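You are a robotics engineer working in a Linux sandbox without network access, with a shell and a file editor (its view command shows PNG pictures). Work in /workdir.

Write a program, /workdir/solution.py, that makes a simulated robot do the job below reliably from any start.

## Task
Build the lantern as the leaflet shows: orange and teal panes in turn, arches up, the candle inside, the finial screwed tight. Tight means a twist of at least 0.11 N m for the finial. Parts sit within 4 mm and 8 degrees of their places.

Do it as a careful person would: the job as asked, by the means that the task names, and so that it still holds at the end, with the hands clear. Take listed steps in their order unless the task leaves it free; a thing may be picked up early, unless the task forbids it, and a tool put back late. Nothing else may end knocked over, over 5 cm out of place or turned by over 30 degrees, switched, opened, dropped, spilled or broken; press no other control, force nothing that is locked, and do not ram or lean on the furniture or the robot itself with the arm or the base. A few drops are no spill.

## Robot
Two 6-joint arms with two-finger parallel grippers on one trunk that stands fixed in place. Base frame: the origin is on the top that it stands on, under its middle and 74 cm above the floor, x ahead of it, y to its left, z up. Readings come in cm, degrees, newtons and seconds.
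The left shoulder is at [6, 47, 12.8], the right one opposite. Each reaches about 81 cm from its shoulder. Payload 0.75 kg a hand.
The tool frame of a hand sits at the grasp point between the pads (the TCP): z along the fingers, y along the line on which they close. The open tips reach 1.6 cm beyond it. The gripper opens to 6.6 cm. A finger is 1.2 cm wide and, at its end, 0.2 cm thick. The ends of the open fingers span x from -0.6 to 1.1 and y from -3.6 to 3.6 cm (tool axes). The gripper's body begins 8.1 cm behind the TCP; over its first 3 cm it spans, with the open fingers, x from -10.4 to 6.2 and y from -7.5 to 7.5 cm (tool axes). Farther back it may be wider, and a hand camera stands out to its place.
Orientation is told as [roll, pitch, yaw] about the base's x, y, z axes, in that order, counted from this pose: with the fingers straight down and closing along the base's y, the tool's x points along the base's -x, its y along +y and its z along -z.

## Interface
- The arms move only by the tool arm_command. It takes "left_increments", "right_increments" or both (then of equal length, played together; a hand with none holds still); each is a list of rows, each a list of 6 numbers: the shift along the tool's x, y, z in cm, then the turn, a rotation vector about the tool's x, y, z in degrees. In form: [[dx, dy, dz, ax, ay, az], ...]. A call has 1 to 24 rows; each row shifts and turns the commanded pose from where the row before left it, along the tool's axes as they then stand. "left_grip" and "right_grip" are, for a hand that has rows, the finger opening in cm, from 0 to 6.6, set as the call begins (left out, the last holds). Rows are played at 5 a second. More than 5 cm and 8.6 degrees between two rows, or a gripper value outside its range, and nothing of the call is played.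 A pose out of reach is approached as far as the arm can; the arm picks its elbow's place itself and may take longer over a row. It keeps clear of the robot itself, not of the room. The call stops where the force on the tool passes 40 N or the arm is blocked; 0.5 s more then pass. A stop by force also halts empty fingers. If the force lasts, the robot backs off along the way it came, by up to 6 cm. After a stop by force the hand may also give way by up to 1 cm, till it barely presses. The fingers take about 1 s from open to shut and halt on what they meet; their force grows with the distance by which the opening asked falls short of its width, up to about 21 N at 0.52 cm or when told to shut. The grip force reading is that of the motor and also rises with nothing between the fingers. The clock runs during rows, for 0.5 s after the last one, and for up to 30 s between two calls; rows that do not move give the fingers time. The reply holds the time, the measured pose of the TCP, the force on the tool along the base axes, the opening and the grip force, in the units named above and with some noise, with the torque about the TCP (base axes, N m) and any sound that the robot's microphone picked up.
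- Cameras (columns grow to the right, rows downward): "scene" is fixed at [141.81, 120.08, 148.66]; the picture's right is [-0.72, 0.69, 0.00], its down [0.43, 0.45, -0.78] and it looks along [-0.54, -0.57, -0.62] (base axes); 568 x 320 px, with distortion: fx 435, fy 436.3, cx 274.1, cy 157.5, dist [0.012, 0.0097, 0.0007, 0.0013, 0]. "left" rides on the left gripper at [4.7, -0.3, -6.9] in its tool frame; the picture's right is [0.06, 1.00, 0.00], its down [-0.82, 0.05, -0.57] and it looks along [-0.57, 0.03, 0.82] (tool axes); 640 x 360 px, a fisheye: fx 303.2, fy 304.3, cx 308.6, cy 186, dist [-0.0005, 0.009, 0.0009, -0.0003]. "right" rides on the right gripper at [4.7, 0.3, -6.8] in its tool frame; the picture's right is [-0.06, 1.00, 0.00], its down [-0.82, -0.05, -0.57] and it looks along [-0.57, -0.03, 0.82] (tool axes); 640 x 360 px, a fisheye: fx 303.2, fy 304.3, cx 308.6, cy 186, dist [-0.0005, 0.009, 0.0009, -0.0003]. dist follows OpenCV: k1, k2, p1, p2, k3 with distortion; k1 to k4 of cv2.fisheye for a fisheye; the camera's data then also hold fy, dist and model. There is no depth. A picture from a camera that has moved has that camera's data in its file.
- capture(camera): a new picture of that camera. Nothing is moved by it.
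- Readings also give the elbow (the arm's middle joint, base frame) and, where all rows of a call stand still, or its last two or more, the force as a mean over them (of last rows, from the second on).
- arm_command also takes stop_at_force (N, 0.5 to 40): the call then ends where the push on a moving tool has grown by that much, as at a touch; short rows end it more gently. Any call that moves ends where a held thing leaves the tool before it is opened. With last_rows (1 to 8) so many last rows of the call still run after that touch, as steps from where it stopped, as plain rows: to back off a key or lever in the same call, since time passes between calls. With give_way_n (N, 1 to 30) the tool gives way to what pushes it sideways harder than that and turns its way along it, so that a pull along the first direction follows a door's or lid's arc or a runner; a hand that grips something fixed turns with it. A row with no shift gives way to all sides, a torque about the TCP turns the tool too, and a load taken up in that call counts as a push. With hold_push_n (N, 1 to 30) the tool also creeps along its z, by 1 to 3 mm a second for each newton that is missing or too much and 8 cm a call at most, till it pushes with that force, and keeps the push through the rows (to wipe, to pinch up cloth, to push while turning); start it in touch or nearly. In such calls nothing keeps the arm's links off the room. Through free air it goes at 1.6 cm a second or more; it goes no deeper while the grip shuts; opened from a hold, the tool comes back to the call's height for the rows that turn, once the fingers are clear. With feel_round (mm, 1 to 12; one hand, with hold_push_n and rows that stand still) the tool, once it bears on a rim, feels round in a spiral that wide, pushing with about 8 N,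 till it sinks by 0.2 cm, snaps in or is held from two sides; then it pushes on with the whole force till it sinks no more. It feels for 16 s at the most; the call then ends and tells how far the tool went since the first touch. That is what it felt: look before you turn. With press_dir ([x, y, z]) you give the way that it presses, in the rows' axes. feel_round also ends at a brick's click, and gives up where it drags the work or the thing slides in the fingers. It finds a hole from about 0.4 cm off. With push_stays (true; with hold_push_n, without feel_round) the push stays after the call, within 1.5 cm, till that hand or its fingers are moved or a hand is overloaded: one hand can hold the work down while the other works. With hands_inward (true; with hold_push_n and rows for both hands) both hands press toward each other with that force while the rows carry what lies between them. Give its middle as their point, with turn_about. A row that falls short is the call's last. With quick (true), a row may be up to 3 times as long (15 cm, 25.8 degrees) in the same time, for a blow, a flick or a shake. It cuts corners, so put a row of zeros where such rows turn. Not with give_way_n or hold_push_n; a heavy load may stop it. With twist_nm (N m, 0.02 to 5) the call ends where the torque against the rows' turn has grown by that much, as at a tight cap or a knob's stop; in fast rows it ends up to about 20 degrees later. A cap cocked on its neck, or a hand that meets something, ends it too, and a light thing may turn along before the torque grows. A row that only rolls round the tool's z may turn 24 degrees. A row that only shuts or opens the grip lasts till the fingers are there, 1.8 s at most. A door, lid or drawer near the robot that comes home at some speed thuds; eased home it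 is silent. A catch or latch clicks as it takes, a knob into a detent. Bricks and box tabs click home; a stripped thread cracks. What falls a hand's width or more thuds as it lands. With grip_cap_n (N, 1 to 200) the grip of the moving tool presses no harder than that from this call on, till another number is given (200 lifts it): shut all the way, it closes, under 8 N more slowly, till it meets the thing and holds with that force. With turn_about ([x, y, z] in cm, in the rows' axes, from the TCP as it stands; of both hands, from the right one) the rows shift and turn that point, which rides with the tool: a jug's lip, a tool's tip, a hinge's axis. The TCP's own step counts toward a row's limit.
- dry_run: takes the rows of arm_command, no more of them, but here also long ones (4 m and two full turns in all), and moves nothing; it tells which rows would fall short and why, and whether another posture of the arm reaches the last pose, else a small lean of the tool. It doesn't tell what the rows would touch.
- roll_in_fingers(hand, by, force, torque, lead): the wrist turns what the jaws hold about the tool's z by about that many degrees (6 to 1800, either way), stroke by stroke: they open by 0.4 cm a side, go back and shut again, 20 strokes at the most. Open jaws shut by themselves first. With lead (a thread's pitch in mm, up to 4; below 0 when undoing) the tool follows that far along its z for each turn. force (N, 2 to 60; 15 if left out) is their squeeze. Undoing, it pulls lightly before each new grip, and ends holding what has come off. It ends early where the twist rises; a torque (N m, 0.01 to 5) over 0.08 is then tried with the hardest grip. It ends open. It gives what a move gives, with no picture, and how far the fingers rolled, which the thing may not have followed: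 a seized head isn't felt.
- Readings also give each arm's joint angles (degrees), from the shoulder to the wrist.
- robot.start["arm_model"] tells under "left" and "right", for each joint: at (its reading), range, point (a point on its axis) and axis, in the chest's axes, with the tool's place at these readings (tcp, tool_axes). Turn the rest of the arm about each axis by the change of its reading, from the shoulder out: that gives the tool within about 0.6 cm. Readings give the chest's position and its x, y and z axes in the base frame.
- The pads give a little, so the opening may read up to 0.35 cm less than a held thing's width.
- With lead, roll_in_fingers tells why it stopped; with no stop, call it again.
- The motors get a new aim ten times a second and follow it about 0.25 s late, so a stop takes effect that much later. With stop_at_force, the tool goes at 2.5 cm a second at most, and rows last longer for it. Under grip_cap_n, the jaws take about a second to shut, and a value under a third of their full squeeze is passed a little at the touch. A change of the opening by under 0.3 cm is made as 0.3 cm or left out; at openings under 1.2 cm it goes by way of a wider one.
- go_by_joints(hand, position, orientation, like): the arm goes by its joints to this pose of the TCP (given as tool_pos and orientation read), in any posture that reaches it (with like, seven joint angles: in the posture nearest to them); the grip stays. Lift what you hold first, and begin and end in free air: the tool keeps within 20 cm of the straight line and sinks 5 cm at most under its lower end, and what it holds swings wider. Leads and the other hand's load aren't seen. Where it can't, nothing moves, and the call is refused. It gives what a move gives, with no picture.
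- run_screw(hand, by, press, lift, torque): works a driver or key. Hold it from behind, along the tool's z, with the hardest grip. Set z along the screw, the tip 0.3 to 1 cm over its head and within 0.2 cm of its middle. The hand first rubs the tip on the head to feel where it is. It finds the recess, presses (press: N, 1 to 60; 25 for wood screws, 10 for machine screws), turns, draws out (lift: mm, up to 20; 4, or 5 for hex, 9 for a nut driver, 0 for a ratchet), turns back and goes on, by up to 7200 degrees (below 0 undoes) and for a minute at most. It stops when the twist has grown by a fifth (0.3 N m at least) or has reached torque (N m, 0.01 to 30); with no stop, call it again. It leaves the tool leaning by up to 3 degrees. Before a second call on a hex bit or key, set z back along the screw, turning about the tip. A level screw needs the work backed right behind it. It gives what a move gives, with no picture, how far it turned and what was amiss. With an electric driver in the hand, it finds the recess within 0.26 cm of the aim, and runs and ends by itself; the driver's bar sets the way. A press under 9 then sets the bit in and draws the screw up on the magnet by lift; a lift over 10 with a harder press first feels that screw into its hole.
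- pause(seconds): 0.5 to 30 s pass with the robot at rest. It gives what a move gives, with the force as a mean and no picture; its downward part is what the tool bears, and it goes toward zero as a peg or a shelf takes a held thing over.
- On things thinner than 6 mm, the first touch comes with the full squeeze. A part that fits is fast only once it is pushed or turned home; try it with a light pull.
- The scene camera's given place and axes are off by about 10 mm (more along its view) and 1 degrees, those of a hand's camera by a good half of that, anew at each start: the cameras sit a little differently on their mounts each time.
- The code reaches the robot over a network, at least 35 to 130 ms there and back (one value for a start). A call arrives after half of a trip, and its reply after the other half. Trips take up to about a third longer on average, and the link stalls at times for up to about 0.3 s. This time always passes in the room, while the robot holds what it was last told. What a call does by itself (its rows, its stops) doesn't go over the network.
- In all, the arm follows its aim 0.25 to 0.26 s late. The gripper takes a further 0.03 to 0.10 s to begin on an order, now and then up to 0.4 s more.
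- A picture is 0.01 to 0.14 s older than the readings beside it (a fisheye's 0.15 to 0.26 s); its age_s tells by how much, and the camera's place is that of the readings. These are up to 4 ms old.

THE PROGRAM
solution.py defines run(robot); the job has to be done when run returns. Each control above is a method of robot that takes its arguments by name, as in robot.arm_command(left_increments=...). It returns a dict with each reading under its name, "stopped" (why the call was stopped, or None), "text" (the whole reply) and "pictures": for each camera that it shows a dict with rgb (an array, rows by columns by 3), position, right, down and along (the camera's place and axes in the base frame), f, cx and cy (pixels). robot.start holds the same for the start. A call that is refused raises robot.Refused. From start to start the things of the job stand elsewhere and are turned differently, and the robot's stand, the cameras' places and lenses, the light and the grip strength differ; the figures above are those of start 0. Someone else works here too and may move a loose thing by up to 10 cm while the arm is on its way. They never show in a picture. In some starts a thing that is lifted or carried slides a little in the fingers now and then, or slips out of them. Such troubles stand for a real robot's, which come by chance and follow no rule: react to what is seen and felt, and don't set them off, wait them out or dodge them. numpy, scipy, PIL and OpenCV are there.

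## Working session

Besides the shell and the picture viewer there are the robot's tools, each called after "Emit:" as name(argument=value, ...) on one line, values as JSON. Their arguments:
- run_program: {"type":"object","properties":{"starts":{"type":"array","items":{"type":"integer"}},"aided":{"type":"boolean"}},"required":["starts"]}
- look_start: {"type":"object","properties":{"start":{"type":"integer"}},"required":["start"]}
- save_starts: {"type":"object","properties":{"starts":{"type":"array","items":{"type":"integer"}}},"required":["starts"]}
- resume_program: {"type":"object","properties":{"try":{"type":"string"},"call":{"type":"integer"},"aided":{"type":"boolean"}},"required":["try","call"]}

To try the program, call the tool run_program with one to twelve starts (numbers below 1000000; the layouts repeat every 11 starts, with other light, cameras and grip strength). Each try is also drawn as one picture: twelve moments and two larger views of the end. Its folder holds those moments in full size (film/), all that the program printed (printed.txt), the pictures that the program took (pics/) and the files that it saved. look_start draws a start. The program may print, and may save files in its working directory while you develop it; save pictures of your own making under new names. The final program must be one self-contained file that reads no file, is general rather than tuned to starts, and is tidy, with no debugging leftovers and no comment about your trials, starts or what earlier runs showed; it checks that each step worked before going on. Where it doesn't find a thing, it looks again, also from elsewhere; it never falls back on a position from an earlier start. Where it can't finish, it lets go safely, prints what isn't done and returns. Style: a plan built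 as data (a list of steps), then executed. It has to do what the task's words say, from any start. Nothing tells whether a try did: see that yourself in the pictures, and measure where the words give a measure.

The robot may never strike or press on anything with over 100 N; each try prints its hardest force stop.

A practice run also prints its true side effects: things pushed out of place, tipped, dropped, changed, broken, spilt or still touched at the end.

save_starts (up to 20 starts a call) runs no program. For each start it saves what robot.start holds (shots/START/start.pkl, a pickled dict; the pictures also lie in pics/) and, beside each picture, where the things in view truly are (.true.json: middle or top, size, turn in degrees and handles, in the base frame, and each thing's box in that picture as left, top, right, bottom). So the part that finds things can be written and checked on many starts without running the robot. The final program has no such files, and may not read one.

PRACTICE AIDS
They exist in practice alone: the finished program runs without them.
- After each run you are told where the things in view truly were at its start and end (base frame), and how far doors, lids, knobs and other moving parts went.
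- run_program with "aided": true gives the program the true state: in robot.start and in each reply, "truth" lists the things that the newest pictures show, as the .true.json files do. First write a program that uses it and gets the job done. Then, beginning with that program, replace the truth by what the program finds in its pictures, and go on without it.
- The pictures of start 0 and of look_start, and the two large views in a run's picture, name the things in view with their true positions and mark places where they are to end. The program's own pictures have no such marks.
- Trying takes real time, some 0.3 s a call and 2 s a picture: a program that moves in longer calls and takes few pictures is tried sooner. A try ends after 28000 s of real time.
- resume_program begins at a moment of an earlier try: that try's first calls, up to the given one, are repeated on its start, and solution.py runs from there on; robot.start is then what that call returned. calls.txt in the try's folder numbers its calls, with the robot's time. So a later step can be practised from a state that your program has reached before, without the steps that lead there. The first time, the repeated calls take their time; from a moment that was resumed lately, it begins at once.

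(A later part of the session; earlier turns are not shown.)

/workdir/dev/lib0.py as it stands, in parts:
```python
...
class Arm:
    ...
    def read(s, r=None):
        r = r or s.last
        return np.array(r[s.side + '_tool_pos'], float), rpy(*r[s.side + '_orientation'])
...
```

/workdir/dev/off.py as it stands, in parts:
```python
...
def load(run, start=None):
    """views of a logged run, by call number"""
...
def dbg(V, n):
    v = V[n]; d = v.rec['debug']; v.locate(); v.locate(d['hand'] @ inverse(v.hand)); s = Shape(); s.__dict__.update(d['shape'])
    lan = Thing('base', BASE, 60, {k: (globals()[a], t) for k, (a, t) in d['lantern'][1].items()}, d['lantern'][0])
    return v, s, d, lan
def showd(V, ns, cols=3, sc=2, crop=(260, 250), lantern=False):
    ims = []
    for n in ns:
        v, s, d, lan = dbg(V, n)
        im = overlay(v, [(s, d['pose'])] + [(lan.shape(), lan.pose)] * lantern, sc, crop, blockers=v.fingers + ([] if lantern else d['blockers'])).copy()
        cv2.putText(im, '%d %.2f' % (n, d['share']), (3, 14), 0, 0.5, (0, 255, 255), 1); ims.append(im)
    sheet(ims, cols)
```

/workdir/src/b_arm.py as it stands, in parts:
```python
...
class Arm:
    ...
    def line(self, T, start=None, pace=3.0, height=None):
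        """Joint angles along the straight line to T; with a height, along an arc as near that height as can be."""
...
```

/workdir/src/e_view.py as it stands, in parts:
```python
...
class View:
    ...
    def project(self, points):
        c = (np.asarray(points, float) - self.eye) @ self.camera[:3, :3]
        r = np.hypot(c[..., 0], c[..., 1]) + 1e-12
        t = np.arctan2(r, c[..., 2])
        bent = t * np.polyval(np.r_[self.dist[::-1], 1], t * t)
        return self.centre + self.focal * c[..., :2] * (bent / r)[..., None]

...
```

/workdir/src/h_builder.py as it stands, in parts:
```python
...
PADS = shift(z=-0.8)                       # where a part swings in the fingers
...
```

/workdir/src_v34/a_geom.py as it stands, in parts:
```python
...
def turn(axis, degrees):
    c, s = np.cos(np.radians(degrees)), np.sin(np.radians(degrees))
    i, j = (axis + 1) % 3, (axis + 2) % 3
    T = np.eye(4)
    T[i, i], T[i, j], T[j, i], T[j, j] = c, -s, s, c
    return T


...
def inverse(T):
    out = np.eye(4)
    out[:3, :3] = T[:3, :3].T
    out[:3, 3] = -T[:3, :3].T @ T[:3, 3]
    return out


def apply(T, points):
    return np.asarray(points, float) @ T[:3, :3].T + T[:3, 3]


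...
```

Emit:
run_program(starts=[225,226,229,221], aided=true)

```text
start 225: the program ran to its end; ended at 609 s after 368 calls; force stops 0; side effects: lantern pane1 is still touched; picture: runs/035_start225/film.png
truly, at the start (base frame, cm): lantern base middle [17.7, 3.1, 1.3], turned -123.0 degrees; lantern post middle [2.1, 32.4, 7.1], turned -6.0 degrees; orange pane middle [4.8, -15.0, 5.9], turned -12.0 degrees; lantern post middle [1.6, 27.4, 7.1], turned -6.0 degrees; orange pane middle [4.1, -18.6, 5.9], turned -12.0 degrees; lantern post middle [1.1, 22.4, 7.1], turned -6.0 degrees; orange pane middle [3.3, -22.1, 5.9], turned -12.0 degrees; lantern post middle [7.1, 31.9, 7.1], turned -6.0 degrees; teal pane middle [2.6, -25.6, 5.9], turned -12.0 degrees; lantern post middle [6.6, 26.9, 7.1], turned -6.0 degrees; teal pane middle [1.8, -29.1, 5.9], turned -12.0 degrees; lantern post middle [6.1, 21.9, 7.1], turned -6.0 degrees; teal pane middle [1.1, -32.6, 5.9], turned -12.0 degrees; battery candle middle [30.8, 23.3, 3.9], turned -96.0 degrees; lantern roof middle [23.0, -20.0, 4.1], turned -82.0 degrees; finial middle [13.6, 33.4, 1.9], turned -66.0 degrees
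truly, at the end (base frame, cm): lantern base middle [17.0, -1.5, 1.3], turned -108.0 degrees; lantern post middle [12.7, 3.4, 7.3], turned 12.0 degrees; orange pane middle [15.9, 4.1, 8.0], turned 12.0 degrees; lantern post middle [10.7, -2.8, 7.3], turned -48.0 degrees; orange pane middle [13.0, -5.2, 8.0], turned -48.0 degrees; lantern post middle [15.0, -7.6, 7.3], turned 11.0 degrees; orange pane middle [3.3, -22.1, 5.9], turned -12.0 degrees; lantern post middle [19.0, 4.7, 7.3], turned -49.0 degrees; teal pane middle [2.6, -25.6, 5.9], turned -12.0 degrees; lantern post middle [23.4, -0.2, 7.3], turned 12.0 degrees; teal pane middle [1.8, -29.1, 5.9], turned -12.0 degrees; lantern post middle [21.3, -6.4, 7.3], turned 72.0 degrees; teal pane middle [1.1, -32.7, 5.9], turned -12.0 degrees; battery candle middle [17.0, -1.4, 4.7], turned -144.0 degrees; lantern roof middle [23.0, -20.0, 4.1], turned -82.0 degrees; lantern leaflet middle [47.5, -0.7, 13.3], turned -99.0 degrees
['343-- orange pane 2'] ion.py", line 1329, in height_left
    self.see_load(arm)
    ~~~~~~~~~~~~~^^^^^
  File "solution.py", line 1279, in see_load
    raise Trouble("the %s is not to be seen in the hand" % load.kind.name)
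<run_path>.Trouble: the pane is not to be seen in the hand

start 226: the program ran to its end; ended at 276 s after 185 calls; force stops 0; side effects: lantern candle is still touched; picture: runs/035_start226/film.png
truly, at the start (base frame, cm): lantern base middle [15.9, -3.9, 1.3], turned 75.0 degrees; lantern post middle [23.1, -33.7, 7.1], turned 164.0 degrees; orange pane middle [19.7, 10.2, 5.9], turned 179.0 degrees; lantern post middle [24.5, -28.8, 7.1], turned 164.0 degrees; orange pane middle [19.8, 13.8, 5.9], turned 179.0 degrees; lantern post middle [25.8, -24.0, 7.1], turned 164.0 degrees; orange pane middle [19.8, 17.4, 5.9], turned 179.0 degrees; lantern post middle [18.3, -32.3, 7.1], turned 164.0 degrees; teal pane middle [19.9, 21.0, 5.9], turned 179.0 degrees; lantern post middle [19.7, -27.5, 7.1], turned 164.0 degrees; teal pane middle [19.9, 24.6, 5.9], turned 179.0 degrees; lantern post middle [21.0, -22.7, 7.1], turned 164.0 degrees; teal pane middle [20.0, 28.2, 5.9], turned 179.0 degrees; battery candle middle [11.0, -25.3, 3.9], turned 58.0 degrees; lantern roof middle [5.4, 21.7, 4.1], turned 93.0 degrees; pane rack middle [19.9, 19.2, 1.1], turned 89.0 degrees
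truly, at the end (base frame, cm): lantern base middle [15.9, -0.6, 1.3], turned 103.0 degrees; lantern post middle [23.1, -33.7, 7.1], turned 164.0 degrees; orange pane middle [19.7, 10.2, 5.9], turned 179.0 degrees; lantern post middle [24.5, -28.8, 7.1], turned 164.0 degrees; orange pane middle [19.8, 13.8, 5.9], turned 179.0 degrees; lantern post middle [25.8, -24.0, 7.1], turned 164.0 degrees; orange pane middle [19.8, 17.4, 5.9], turned 179.0 degrees; lantern post middle [18.3, -32.3, 7.1], turned 164.0 degrees; teal pane middle [19.9, 21.0, 5.9], turned 179.0 degrees; lantern post middle [19.7, -27.5, 7.1], turned 164.0 degrees; teal pane middle [19.9, 24.6, 5.9], turned 179.0 degrees; lantern post middle [21.0, -22.7, 7.1], turned 164.0 degrees; teal pane middle [20.0, 28.2, 5.9], turned 179.0 degrees; battery candle middle [15.9, -0.8, 6.5], turned 11.0 degrees; lantern roof middle [5.4, 21.7, 4.1], turned 93.0 degrees; finial middle [1.5, -27.3, 1.9], turned 85.0 degrees
['87-- the candle'] ution.py", line 1361, in add
    self.insert(arm, seat)
    ~~~~~~~~~~~^^^^^^^^^^^
  File "solution.py", line 1345, in insert
    raise Trouble("the %s does not go into its place" % arm.load.kind.name)
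<run_path>.Trouble: the candle does not go into its place

start 229: the program ran to its end; ended at 1200 s after 721 calls; force stops 0; side effects: none; picture: runs/035_start229/film.png
truly, at the start (base frame, cm): lantern base middle [15.0, -5.7, 1.3], turned 92.0 degrees; lantern post middle [25.4, -36.9, 7.1], turned -149.0 degrees; orange pane middle [22.1, 10.9, 5.9], turned 161.0 degrees; lantern post middle [22.8, -32.6, 7.1], turned -149.0 degrees; orange pane middle [23.3, 14.3, 5.9], turned 161.0 degrees; lantern post middle [20.3, -28.3, 7.1], turned -149.0 degrees; orange pane middle [24.5, 17.7, 5.9], turned 161.0 degrees; lantern post middle [21.1, -39.5, 7.1], turned -149.0 degrees; teal pane middle [25.6, 21.1, 5.9], turned 161.0 degrees; lantern post middle [18.5, -35.2, 7.1], turned -149.0 degrees; teal pane middle [26.8, 24.5, 5.9], turned 161.0 degrees; lantern post middle [16.0, -30.9, 7.1], turned -149.0 degrees; teal pane middle [28.0, 27.9, 5.9], turned 161.0 degrees; battery candle middle [7.4, -24.5, 3.9], turned 98.0 degrees; lantern roof middle [7.7, 15.3, 4.1], turned 94.0 degrees; finial middle [2.2, -33.6, 1.9], turned 126.0 degrees
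truly, at the end (base frame, cm): lantern base middle [16.8, 1.2, 1.3], turned 96.0 degrees; orange pane middle [19.2, 6.3, 8.0], turned -25.0 degrees; lantern post middle [22.1, 5.0, 7.3], turned -84.0 degrees; lantern post middle [16.2, 7.7, 7.3], turned -25.0 degrees; orange pane middle [20.0, -3.4, 8.0], turned 35.0 degrees; lantern post middle [17.4, -5.2, 7.3], turned -84.0 degrees; lantern post middle [11.6, -2.5, 7.3], turned -145.0 degrees; teal pane middle [14.4, -3.9, 8.0], turned 155.0 degrees; lantern post middle [22.7, -1.5, 7.3], turned -144.0 degrees; teal pane middle [22.4, 1.7, 8.0], turned 95.0 degrees; lantern roof middle [16.8, 1.2, 16.7], turned 96.0 degrees; finial middle [16.8, 1.2, 21.8], turned -109.0 degrees; post block middle [20.7, -33.9, 1.2], turned 121.0 degrees; pane rack middle [25.1, 19.4, 1.1], turned 71.0 degrees
DONE

start 221: the program ran to its end; ended at 226 s after 154 calls; force stops 0; side effects: lantern candle is still touched; picture: runs/035_start221/film.png
truly, at the start (base frame, cm): lantern base middle [17.4, -2.2, 1.3], turned 56.0 degrees; lantern post middle [26.9, -30.1, 7.1], turned 169.0 degrees; orange pane middle [32.2, 17.8, 5.9], turned -160.0 degrees; lantern post middle [27.8, -25.2, 7.1], turned 169.0 degrees; orange pane middle [31.0, 21.1, 5.9], turned -160.0 degrees; lantern post middle [28.8, -20.3, 7.1], turned 169.0 degrees; orange pane middle [29.7, 24.5, 5.9], turned -160.0 degrees; lantern post middle [22.0, -29.1, 7.1], turned 169.0 degrees; teal pane middle [28.5, 27.9, 5.9], turned -160.0 degrees; lantern post middle [22.9, -24.2, 7.1], turned 169.0 degrees; teal pane middle [27.2, 31.3, 5.9], turned -160.0 degrees; lantern post middle [23.9, -19.3, 7.1], turned 169.0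 degrees; teal pane middle [26.0, 34.6, 5.9], turned -160.0 degrees; battery candle middle [12.6, -24.4, 3.9], turned 126.0 degrees; lantern roof middle [2.8, 20.0, 4.1], turned 93.0 degrees; finial middle [3.3, -29.0, 1.9], turned 62.0 degrees
truly, at the end (base frame, cm): lantern base middle [17.8, 1.0, 1.3], turned 52.0 degrees; lantern post middle [26.9, -30.1, 7.1], turned 169.0 degrees; orange pane middle [32.2, 17.8, 5.9], turned -160.0 degrees; lantern post middle [27.8, -25.2, 7.1], turned 169.0 degrees; orange pane middle [31.0, 21.1, 5.9], turned -160.0 degrees; lantern post middle [28.8, -20.3, 7.1], turned 169.0 degrees; orange pane middle [29.7, 24.5, 5.9], turned -160.0 degrees; lantern post middle [22.0, -29.1, 7.1], turned 169.0 degrees; teal pane middle [28.5, 27.9, 5.9], turned -160.0 degrees; lantern post middle [22.9, -24.2, 7.1], turned 169.0 degrees; teal pane middle [27.2, 31.3, 5.9], turned -160.0 degrees; lantern post middle [23.9, -19.3, 7.1], turned 169.0 degrees; teal pane middle [26.0, 34.6, 5.9], turned -160.0 degrees; battery candle middle [17.9, 1.1, 6.1], turned 118.0 degrees; lantern roof middle [2.8, 20.0, 4.1], turned 93.0 degrees; finial middle [3.3, -29.0, 1.9], turned 62.0 degrees
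['59-- the candle'] ution.py", line 1361, in add
    self.insert(arm, seat)
    ~~~~~~~~~~~^^^^^^^^^^^
  File "solution.py", line 1345, in insert
    raise Trouble("the %s does not go into its place" % arm.load.kind.name)
<run_path>.Trouble: the candle does not go into its place
```

```bash
cd /workdir; sed -n '/-- the candle/,$p' runs/035_start221/notes.txt | cut -c1-110 | head -32;  sed -n '/-- the candle/,$p' runs/035_start226/notes.txt | cut -c1-110 | head -18; cat > tmp/t2.py <<'E'
exec(open('/workdir/dev/off.py').read())
L,V=load(35,221)
ns=[n for n in V.ns if 'debug' in V.recs[n]]
showd(V,ns[:6],3,2,(260,220),True)
E
python tmp/t2.py
```

```text
59-- the candle
59  grasp 0.0 0 75
62  sight candle 0.75 76 [ 0.18  0.29  0.06  0.4  -0.23 -0.  ]
67  width 3.65 [ 0.06  0.04  0.13  0.07 -0.12 -0.18]
69  watch 1.97 [135  26  20] 36
71  sight base 0.89 111 [-0.02  0.01  0.01 -0.13  0.13  0.15]
72  anchor 0.81 301 [ 0.1  -0.07  0.03 -0.04  0.15 -0.07]
72  side 0.57 40 [-0.02 -0.   -1.28  0.    0.62  0.  ]
72  held 0.4 42 [0.01 0.04 0.03 0.07 0.1  0.04]
72  hover [-0.11  0.02  1.52 -0.8   0.08 -0.14]
76  settled [-0.01 -0.02  1.6  -0.32  0.05 -0.03]
77  sink 0.87 [-0.03 -0.02  0.92  0.13  0.04 -0.  ] 
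78  anchor 0.84 296 [ 0.13 -0.12  0.09 -0.14  0.14  0.01]
78  side 0.63 43 [-0.02 -0.    0.53 -0.   -0.09 -0.  ]
78  left [-0.04 -0.04  1.45  0.21  0.02 -0.  ]
80  sight base 0.84 108 [ 0.02 -0.04 -0.04  0.    0.04 -0.08]
81  anchor 0.78 289 [ 0.13 -0.1   0.14 -0.22  0.05  0.09]
81  side 0.58 44 [ 0.03 -0.   -1.24  0.    0.06  0.  ]
81  held 0.45 48 [-0.   -0.    0.01  0.3   0.22  0.  ]
81  hover [-0.08 -0.05  1.51 -0.71  0.41  0.04]
86  settled [ 0.03 -0.15  1.79 -0.24  0.09  0.05]
87  sink 0.87 [ 0.02 -0.02  1.13  0.33  0.06  0.07] 
88  sink 0.87 [ 0.08  0.19  0.94  0.74 -0.35  0.01] 
89  anchor 0.81 292 [ 0.13 -0.12  0.2  -0.25  0.14  0.15]
89  side 0.63 46 [ 0.17 -0.    0.51 -0.    3.99  0.  ]
89  left [ 0.01 -0.07  1.46 -3.12  0.67 -0.02]
91  sight base 0.89 117 [-0.01  0.    0.02 -0.11  0.16  0.04]
92  anchor 0.79 292 [ 0.14 -0.13  0.19 -0.21  0.09  0.12]
92  side 0.74 49 [-0.06 -0.    1.46 -0.   -1.7  -0.  ]
92  held 0.3 32 [-0.07 -0.03 -0.03  0.04 -0.88 -0.1 ]
92  hover [ 0.1   0.02  4.34  2.5  -0.88 -0.14]
97  settled [ 0.13  0.07  2.15  0.39 -0.14 -0.12]
87-- the candle
87  grasp 0.1 0 120
90  sight candle 0.61 61 [-0.1   0.07  0.19  0.13  0.46  0.  ]
93  width 3.64 [ 0.01 -0.01  0.01  0.18 -0.03 -0.02]
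95  watch 2.15 [125  26  20] 73
97  sight base 0.91 138 [ 0.   -0.03 -0.03 -0.01  0.02  0.08]
98  anchor 0.86 314 [ 0.05 -0.26  0.21 -0.38 -0.38  0.14]
98  side 0.54 43 [-0.1  -0.   -1.24  0.    1.83  0.  ]
98  held 0.25 27 [ 0.02  0.   -0.01 -0.28  0.58  0.01]
98  hover [ 0.08 -0.08  1.4  -2.03 -1.81 -0.11]
103  settled [ 0.02 -0.07  1.63 -0.26 -0.07 -0.04]
104  sink 0.87 [-0.02  0.12  1.16  0.51  0.24 -0.08] 
105  sink 0.87 [0.   0.02 0.79 0.4  0.28 0.03] 
106  anchor 0.85 301 [ 0.   -0.31  0.31 -0.38 -0.25  0.13]
106  side 0.51 41 [-0.   -0.    0.2  -0.    0.45  0.  ]
106  left [ 0.03 -0.02  0.99  0.01  0.05  0.03]
107  sink 0.0 [0.01 0.02 0.32 0.32 0.33 0.08] 
108  sink 0.0 [-0.01  0.02  0.32  0.35  0.35 -0.02] 
```

View /workdir/tmp/m.png

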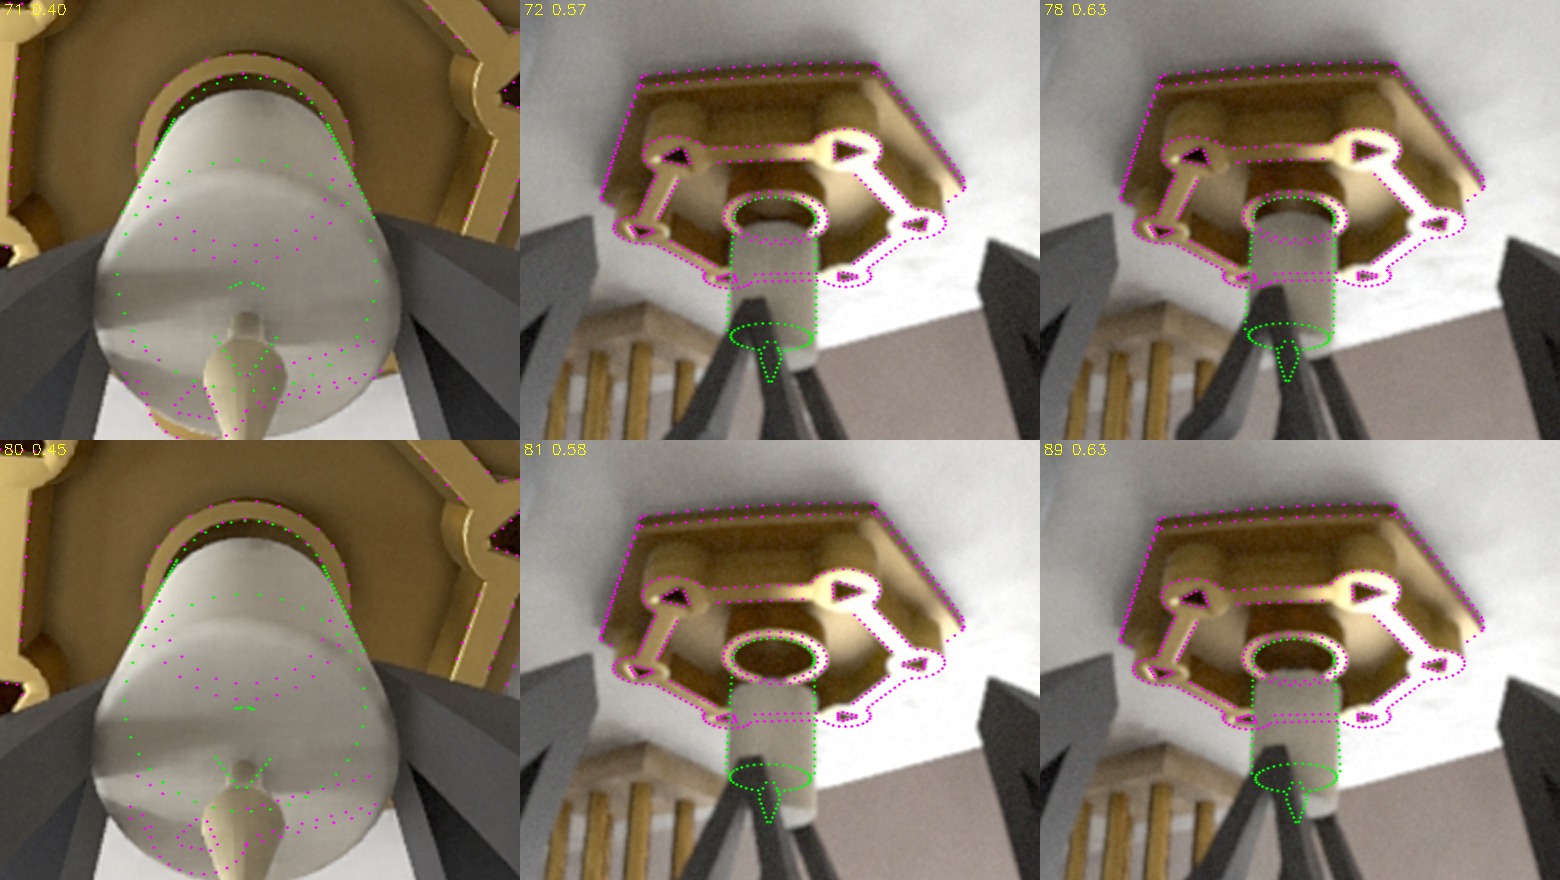

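```bash
cd /workdir && python - <<'E'
import re
for s in (225,229):
    out=[]
    for l in open('runs/035_start%d/notes.txt'%s):
        m=re.match(r'(\d+)-- (.*)',l)
        if m: out.append('\n'+m.group(2)+':')
        m=re.match(r'(\d+)  (side|held|check) ([\d.]+) (\d+) \[(.*)\]',l)
        if m:
            v=[float(x) for x in m.group(5).split()]
            out.append('%s%s %s(%.2f %.2f %.1f)'%(m.group(1),m.group(2)[0],m.group(3),v[0],v[2],v[4]))
    print(s,' '.join(out))
E
cat > tmp/t2.py <<'E'
exec(open('/workdir/dev/off.py').read())
L,V=load(35,225)
ns=[n for n in V.ns if 'debug' in V.recs[n] and n>300 and V.recs[n]['side']=='left']
print(ns,[V.recs[n]['q'] for n in ns[:4]])
showd(V,ns[:2]+ns[-4:],3,2,(260,260),False)
E
python tmp/t2.py
```

```text
225 
look round: 
set the base: 
the candle: 88s 0.71(0.09 0.07 0.4) 88h 0.56(-0.03 -0.00 -0.1) 95s 0.59(0.05 0.13 0.5) 98s 0.55(0.36 0.92 6.8) 101s 0.64(-0.05 -1.32 -5.3) 101h 0.39(-0.05 -0.02 -0.0) 107s 0.69(0.07 0.07 1.4) 109s 0.61(0.32 1.23 5.0) 112s 0.68(-0.14 -1.38 -4.7) 112h 0.49(-0.03 -0.00 0.1) 118s 0.74(0.09 0.06 -0.1) 121s 0.64(-0.05 -0.04 0.3) 124s 0.69(-0.06 -0.04 -1.4) 124h 0.48(-0.02 0.02 -0.3) 131s 0.73(0.09 0.22 1.2) 133s 0.6(-0.02 -0.21 0.7) 137c 0.66(-0.04 -0.14 -0.2) 
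post 1: 153s 0.92(0.24 -0.06 1.3) 153h 0.8(-0.02 -0.02 -0.1) 160s 0.89(0.00 0.14 -0.3) 162s 0.86(-0.00 -0.12 0.4) 166c 0.78(0.01 0.04 0.2) 
post 2: 181s 0.84(0.01 0.09 -1.0) 181h 0.75(0.06 0.01 0.7) 188s 0.78(0.02 0.07 -0.4) 190s 0.82(-0.01 -0.06 -0.3) 194c 0.77(-0.03 0.25 -0.5) 
post 3: 209s 0.92(0.09 0.12 -0.3) 209h 0.49(-0.02 -0.09 -0.2) 216s 0.98(0.02 0.20 -0.2) 219s 0.84(-0.02 -0.06 0.9) 223c 0.79(0.05 0.02 0.2) 
post 4: 240s 0.95(0.01 0.01 -0.3) 240h 0.79(0.04 0.05 0.4) 247s 0.9(0.01 -0.06 -0.0) 249s 0.91(0.03 0.07 0.0) 253c 0.87(0.03 0.16 -0.7) 
post 5: 270s 0.85(0.10 -0.12 0.2) 270h 0.74(-0.01 0.02 -0.1) 278s 0.89(0.03 -0.01 0.2) 281s 0.84(0.01 0.10 -0.1) 285c 0.81(-0.00 0.05 -1.1) 
post 6: 303s 0.9(-0.03 0.14 0.1) 303h 0.68(0.06 0.03 0.2) 308s 0.92(-0.03 0.01 -0.3) 310s 0.94(0.01 0.00 -0.2) 314c 0.88(0.02 -0.08 0.5) 
orange pane 1: 328s 0.7(0.09 0.02 -0.0) 328h 0.42(-0.00 -0.00 0.0) 331s 0.82(-0.02 -0.00 0.1) 337s 0.73(-0.00 0.09 -0.8) 341c 0.6(0.00 -0.18 -0.1) 
orange pane 2: 358s 0.67(0.02 0.11 -0.1) 358h 0.73(-0.00 0.00 0.0) 363s 0.69(0.01 0.02 -0.2) 368s 0.36(-0.61 -3.48 -10.6)
229 
look round: 
set the base: 
the candle: 70s 0.64(0.06 -1.44 -0.5) 70h 0.42(-0.05 -0.04 0.2) 77s 0.63(0.04 0.39 2.1) 80s 0.74(0.06 1.06 0.2) 80h 0.45(-0.02 0.01 -0.4) 87s 0.69(-0.02 0.11 2.3) 89s 0.59(-0.08 1.00 -2.0) 92s 0.63(0.06 -1.71 3.1) 92h 0.34(-0.01 0.00 -0.5) 100s 0.74(-0.13 0.60 -1.2) 103s 0.71(0.11 0.15 -1.4) 103h 0.38(-0.05 -0.02 -0.9) 108s 0.65(0.03 0.08 2.4) 110s 0.52(0.10 -0.11 -1.0) 114c 0.61(-0.02 -0.25 -0.2) 
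post 1: 129s 0.8(-0.01 -0.06 0.7) 129h 0.68(0.02 0.04 0.4) 136s 0.8(-0.10 0.47 -0.0) 139s 0.86(0.15 -0.08 0.1) 139h 0.61(-0.01 -0.00 0.2) 143s 0.74(-0.23 0.01 -0.1) 146s 0.77(0.04 0.03 0.1) 150c 0.68(0.11 0.46 -0.1) 
post 2: 166s 0.81(-0.05 -0.03 0.4) 166h 0.67(0.02 0.07 -0.1) 172s 0.63(0.00 -1.01 0.3) 174s 0.67(-0.15 1.12 -0.9) 177s 0.67(0.06 -0.08 0.1) 177h 0.66(0.05 0.01 0.5) 184s 0.78(0.02 -0.01 0.2) 186s 0.82(-0.04 0.08 -0.1) 190c 0.8(0.06 -0.08 0.9) 
post 3: 204s 0.81(0.06 0.09 1.0) 204h 0.69(-0.03 -0.01 -0.8) 214s 0.83(0.11 0.27 1.9) 214h 0.48(-0.00 0.01 0.2) 222s 0.86(-0.04 -0.36 0.7) 225s 0.8(-0.07 0.24 1.0) 229c 0.78(0.02 -0.04 1.0) 
post 4: 245s 0.77(-0.05 0.08 -0.2) 245h 0.71(0.03 -0.02 0.6) 252s 0.76(-0.01 0.51 0.1) 255s 0.77(0.01 -0.41 -0.2) 255h 0.69(-0.02 -0.04 -0.1) 263s 0.79(-0.02 0.54 0.9) 266s 0.82(0.04 0.23 2.6) 269s 0.73(0.02 -0.76 -0.3) 269h 0.72(-0.00 -0.04 -0.0) 275s 0.74(0.01 0.13 0.3) 277s 0.79(0.04 -0.00 0.6) 281c 0.73(0.04 0.01 -0.3) 
post 5: 295s 0.76(-0.05 0.03 0.5) 295h 0.63(0.03 0.04 0.4) 302s 0.77(-0.04 -0.03 -0.2) 304s 0.76(0.03 0.01 1.0) 308c 0.72(0.03 0.06 -0.0) 
post 6: 325s 0.9(0.08 -0.03 0.2) 325h 0.56(0.02 0.01 0.3) 332s 0.83(0.03 0.16 0.5) 335s 0.75(-0.06 -0.21 0.5) 339c 0.74(-0.01 -0.01 0.9) 
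orange pane 1: 353s 0.62(-0.11 -0.06 0.8) 353h 0.7(0.00 -0.00 0.0) 360s 0.64(-0.14 0.01 -1.5) 366s 0.91(-0.18 0.08 1.3) 370c 0.47(0.01 0.96 0.4) 
orange pane 2: 386s 0.75(0.05 0.03 -0.3) 386h 0.76(-0.00 -0.00 0.0) 389s 0.78(-0.02 0.03 -0.2) 394s 0.91(-0.00 0.02 0.6) 398c 0.92(0.00 0.03 0.1) 
orange pane 3: 414s 0.86(0.04 0.08 -0.3) 414h 0.74(-0.00 -0.00 0.0) 421s 0.81(0.04 0.10 -0.0) 427s 0.71(-0.43 -3.45 0.2) 431c 0.75(-0.00 0.03 0.0) 
teal pane 1: 448s 0.96(-0.05 0.03 -0.7) 448h 0.76(0.00 -0.00 0.0) 452s 0.9(0.02 0.03 0.4) 457s 0.86(-0.50 -0.10 3.0) 461c 1.0(0.00 -0.03 -0.0) 
teal pane 2: 476s 0.54(-0.01 0.15 -0.9) 476h 0.71(-0.00 0.00 0.0) 483s 0.64(0.04 0.01 -0.1) 488s 0.83(0.24 -0.10 2.2) 492c 0.66(-0.00 0.04 -0.1) 
teal pane 3: 505s 0.63(0.30 0.17 0.5) 505h 0.58(0.00 0.00 0.0) 515s 0.59(-0.22 0.21 0.8) 515h 0.67(0.00 0.00 0.0) 522s 0.51(0.27 -0.02 3.3) 530s 0.56(0.62 0.12 1.6) 534c 1.0(0.00 -0.09 0.0) 
the roof: 552s 0.65(0.01 0.03 0.3) 552h 0.85(0.00 -0.02 -0.3) 559s 0.7(-0.02 -0.08 -0.0) 561s 0.71(-0.01 0.06 -0.0) 565c 0.71(-0.07 0.45 -0.3) 
the finial: 597s 0.81(0.01 -0.07 -1.1) 597h 0.63(0.01 0.00 1.1) 605s 0.76(-0.01 0.05 -1.1) 605h 0.69(0.00 0.01 1.1) 
straighten the roof: 
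clear the hands:
[302, 328, 331, 337, 341, 358, 363, 368] [array([ 80.485,  35.64 ,  56.26 ,   1.24 , 109.868,   2.254]), array([ 39.634,   0.94 , 103.06 ,  36.264,  76.64 , -94.64 ]), array([ 39.634,   0.94 , 103.06 ,  36.264,  76.64 , -94.64 ]), array([ 39.634,   0.94 , 103.06 ,  36.264,  76.64 , -94.64 ])]
```

View /workdir/tmp/m.png

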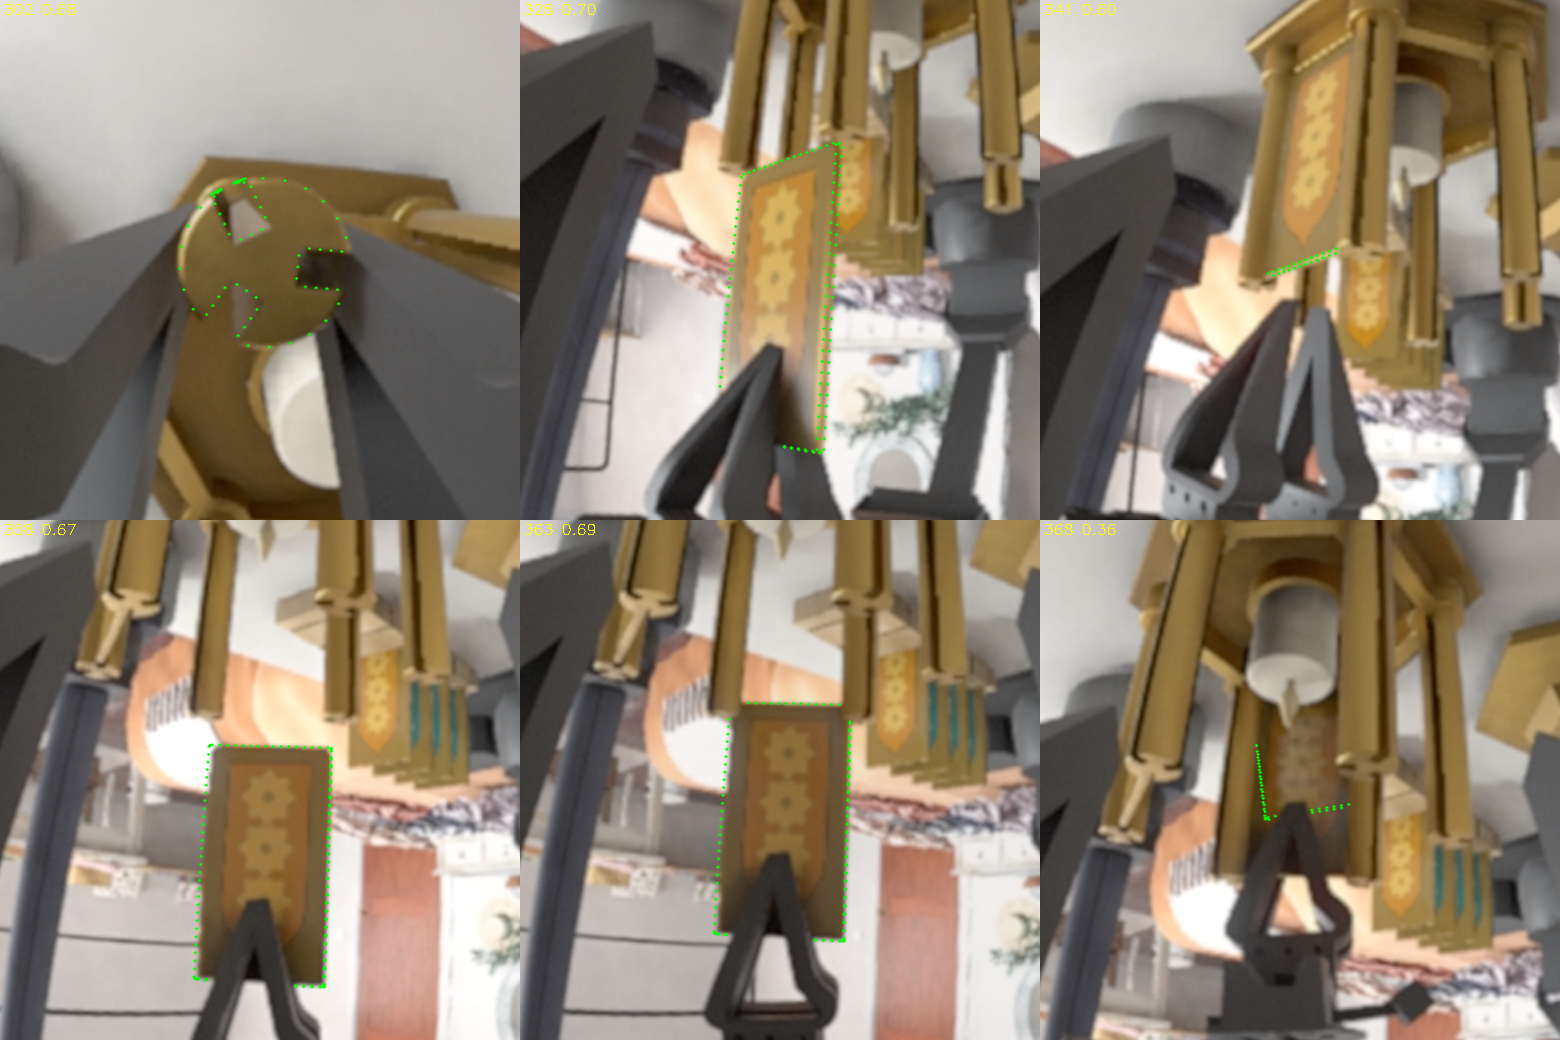

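```bash
cd /workdir && cat > tmp/t2.py <<'E'
exec(open('/workdir/dev/off.py').read())
ims=[]
def rect(v,T,xr,zr,k,y=0):
    xs=np.arange(xr[0],xr[1],1/k); zs=np.arange(zr[1],zr[0],-1/k)
    P=np.stack(np.broadcast_arrays(xs[None],y,zs[:,None]),-1)
    uv=v.project(apply(T,P)).astype(np.float32)
    im=cv2.remap(np.clip(255*(v.rgb[:,:,::-1]/255.)**.7,0,255).astype(np.uint8),uv,None,cv2.INTER_CUBIC)
    for x in np.arange(np.ceil(xr[0]),xr[1]): cv2.line(im,(int((x-xr[0])*k),0),(int((x-xr[0])*k),8),(0,255,0))
    for z in np.arange(np.ceil(zr[0]),zr[1]): cv2.line(im,(0,int((zr[1]-z)*k)),(8,int((zr[1]-z)*k)),(0,255,0)); cv2.putText(im,'%d'%z,(10,int((zr[1]-z)*k)+4),0,.4,(0,255,0))
    return im
def partpose(V,n):
    v,s,d,lan=dbg(V,n); nxt=[m for m in V.ns if m>=n-1 and V.recs[m].get('load')][0]; held=V.recs[nxt]['load'][1]
    pivot=PADS@turn(1,np.degrees(np.arctan2(held[0,2],held[2,2])))
    return v,d['pose']@inverse(pivot)@held
L,V=load(35,229)
for n in (386,448):
    v,T=partpose(V,n); e=apply(inverse(T),v.eye); print(e)
    ims.append(rect(v,T,(-3.5,3.5),(-.5,11.5),60,0.15*np.sign(e[1])))
v,s,d,lan=dbg(V,461); T=d['pose']; e=apply(inverse(T),v.eye); ims.append(rect(v,T,(-3.5,3.5),(-.5,11.5),60,0.15*np.sign(e[1])))
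L,V=load(35,225)
pp=[]
for n in (153,209,240,303):
    v,T=partpose(V,n); e=apply(inverse(T),v.eye); a=np.degrees(np.arctan2(e[1],e[0])); print(a%120)
    pp.append(rect(v,T@turn(2,a+90),(-1.5,1.5),(-1,3.5),80))
ims.append(np.vstack([np.hstack(pp[:2]),np.hstack(pp[2:])]))
cv2.imwrite('tmp/m.png',np.hstack(ims))
E
python tmp/t2.py
```

```text
[-14.037 -27.23    8.589]
[  4.026 -26.665   7.329]
25.400575784243955
97.542075596784
17.963969480703845
98.6605059501691
```

View /workdir/tmp/m.png

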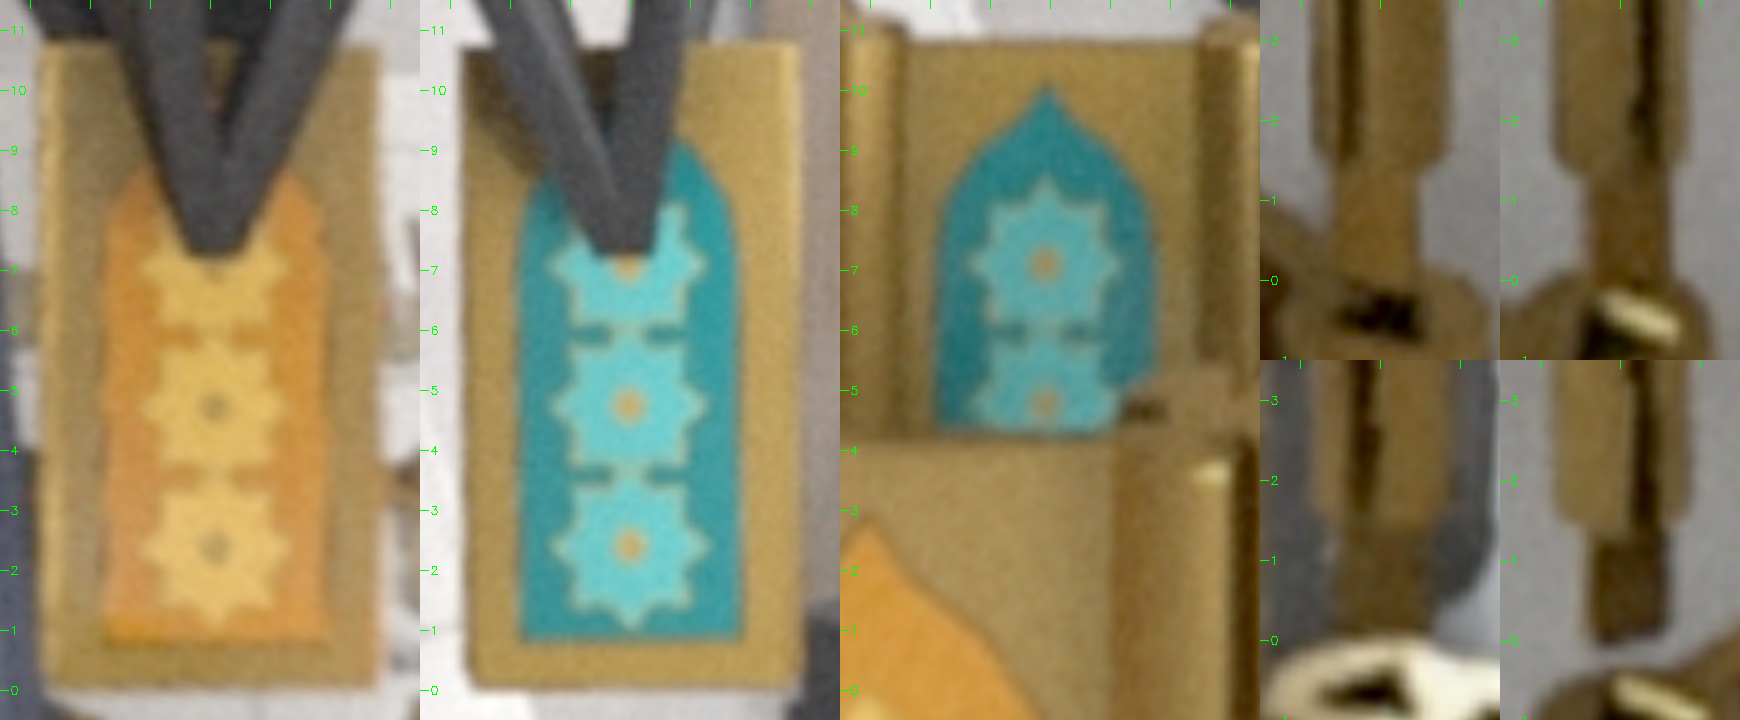

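```bash
cd /workdir && cat dev/sfit.py; python - <<'E'
import glob,json,collections
C=collections.Counter()
for f in glob.glob('/workdir/shots/*/pics/*scene*.true.json')+glob.glob('/workdir/shots/*/*scene*.true.json'):
    d=json.load(open(f)); d=d if isinstance(d,list) else d.get('things',d)
    for t in d:
        if ' pane' in t['name']: C[t.get('tilt')]+=1
print(C)
E
```

```text
# general shape-parameter fitting
def all_edges(shape, eye):
    s = Shape(); s.lines = shape.lines; s.cones = shape.cones
    return s.edges(eye)
def sfit(p, build, sigma, reaches=(6,4,3,2,2,2), verbose=True, nofingers=False):
    """build(p) -> list of (view, shape, T)"""
    p = np.array(p, float); p0 = p.copy(); sigma = np.array(sigma, float)
    for reach in reaches:
        items = build(p); data = []
        for v, sh, T in items:
            eye = apply(inverse(T), v.eye); E = all_edges(sh, eye); W = moved_edges(T, E)
            m = ~hidden(E[:, :3], eye, moved_solids(np.eye(4), sh.solids, -0.04)) & v.inside(v.project(W[:, :3]))
            if not nofingers: m &= ~hidden(W[:, :3], v.eye, v.fingers)
            if m.sum() == 0: data.append(None); continue
            found, across, ok = v.find_edges(W[m], reach); data.append((m, found, across, ok))
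        def res(p):
            out = []
            for (v, sh, T), d in zip(build(p), data):
                if d is None: continue
                m, found, across, ok = d
                E = all_edges(sh, apply(inverse(T), v.eye))
                if len(E) != len(m): return None
                out.append(np.sum((found - v.project(apply(T, E[m, :3]))) * across, 1))
            return np.concatenate(out)
        ok = np.concatenate([d[3] for d in data if d is not None]); r = res(p); J = np.zeros((len(r), len(p)))
        for k in range(len(p)):
            for h in (1e-4, -1e-4):
                q = p.copy(); q[k] += h; r2 = res(q)
                if r2 is not None: J[:, k] = -(r2 - r) / h; break
        dp = np.zeros(len(p))
        for _ in range(5):
            e = r - J @ dp; w = ok / (1 + (e / (0.25 * reach)) ** 2) / (0.5 * reach) ** 2
            H = J.T @ (J * w[:, None]) + np.diag(1 / sigma ** 2)
            dp = np.linalg.solve(H, J.T @ (w * r) - (p - p0) / sigma ** 2)
        p = p + dp
    e = r - J @ dp
    if verbose: print('share', np.mean(ok & (np.abs(e) < .9)).round(3), 'n', len(e), 'med', np.median(np.abs(e[ok])).round(3))
    return p, np.sqrt(np.diag(np.linalg.inv(H)))
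Counter({0: 66})
```

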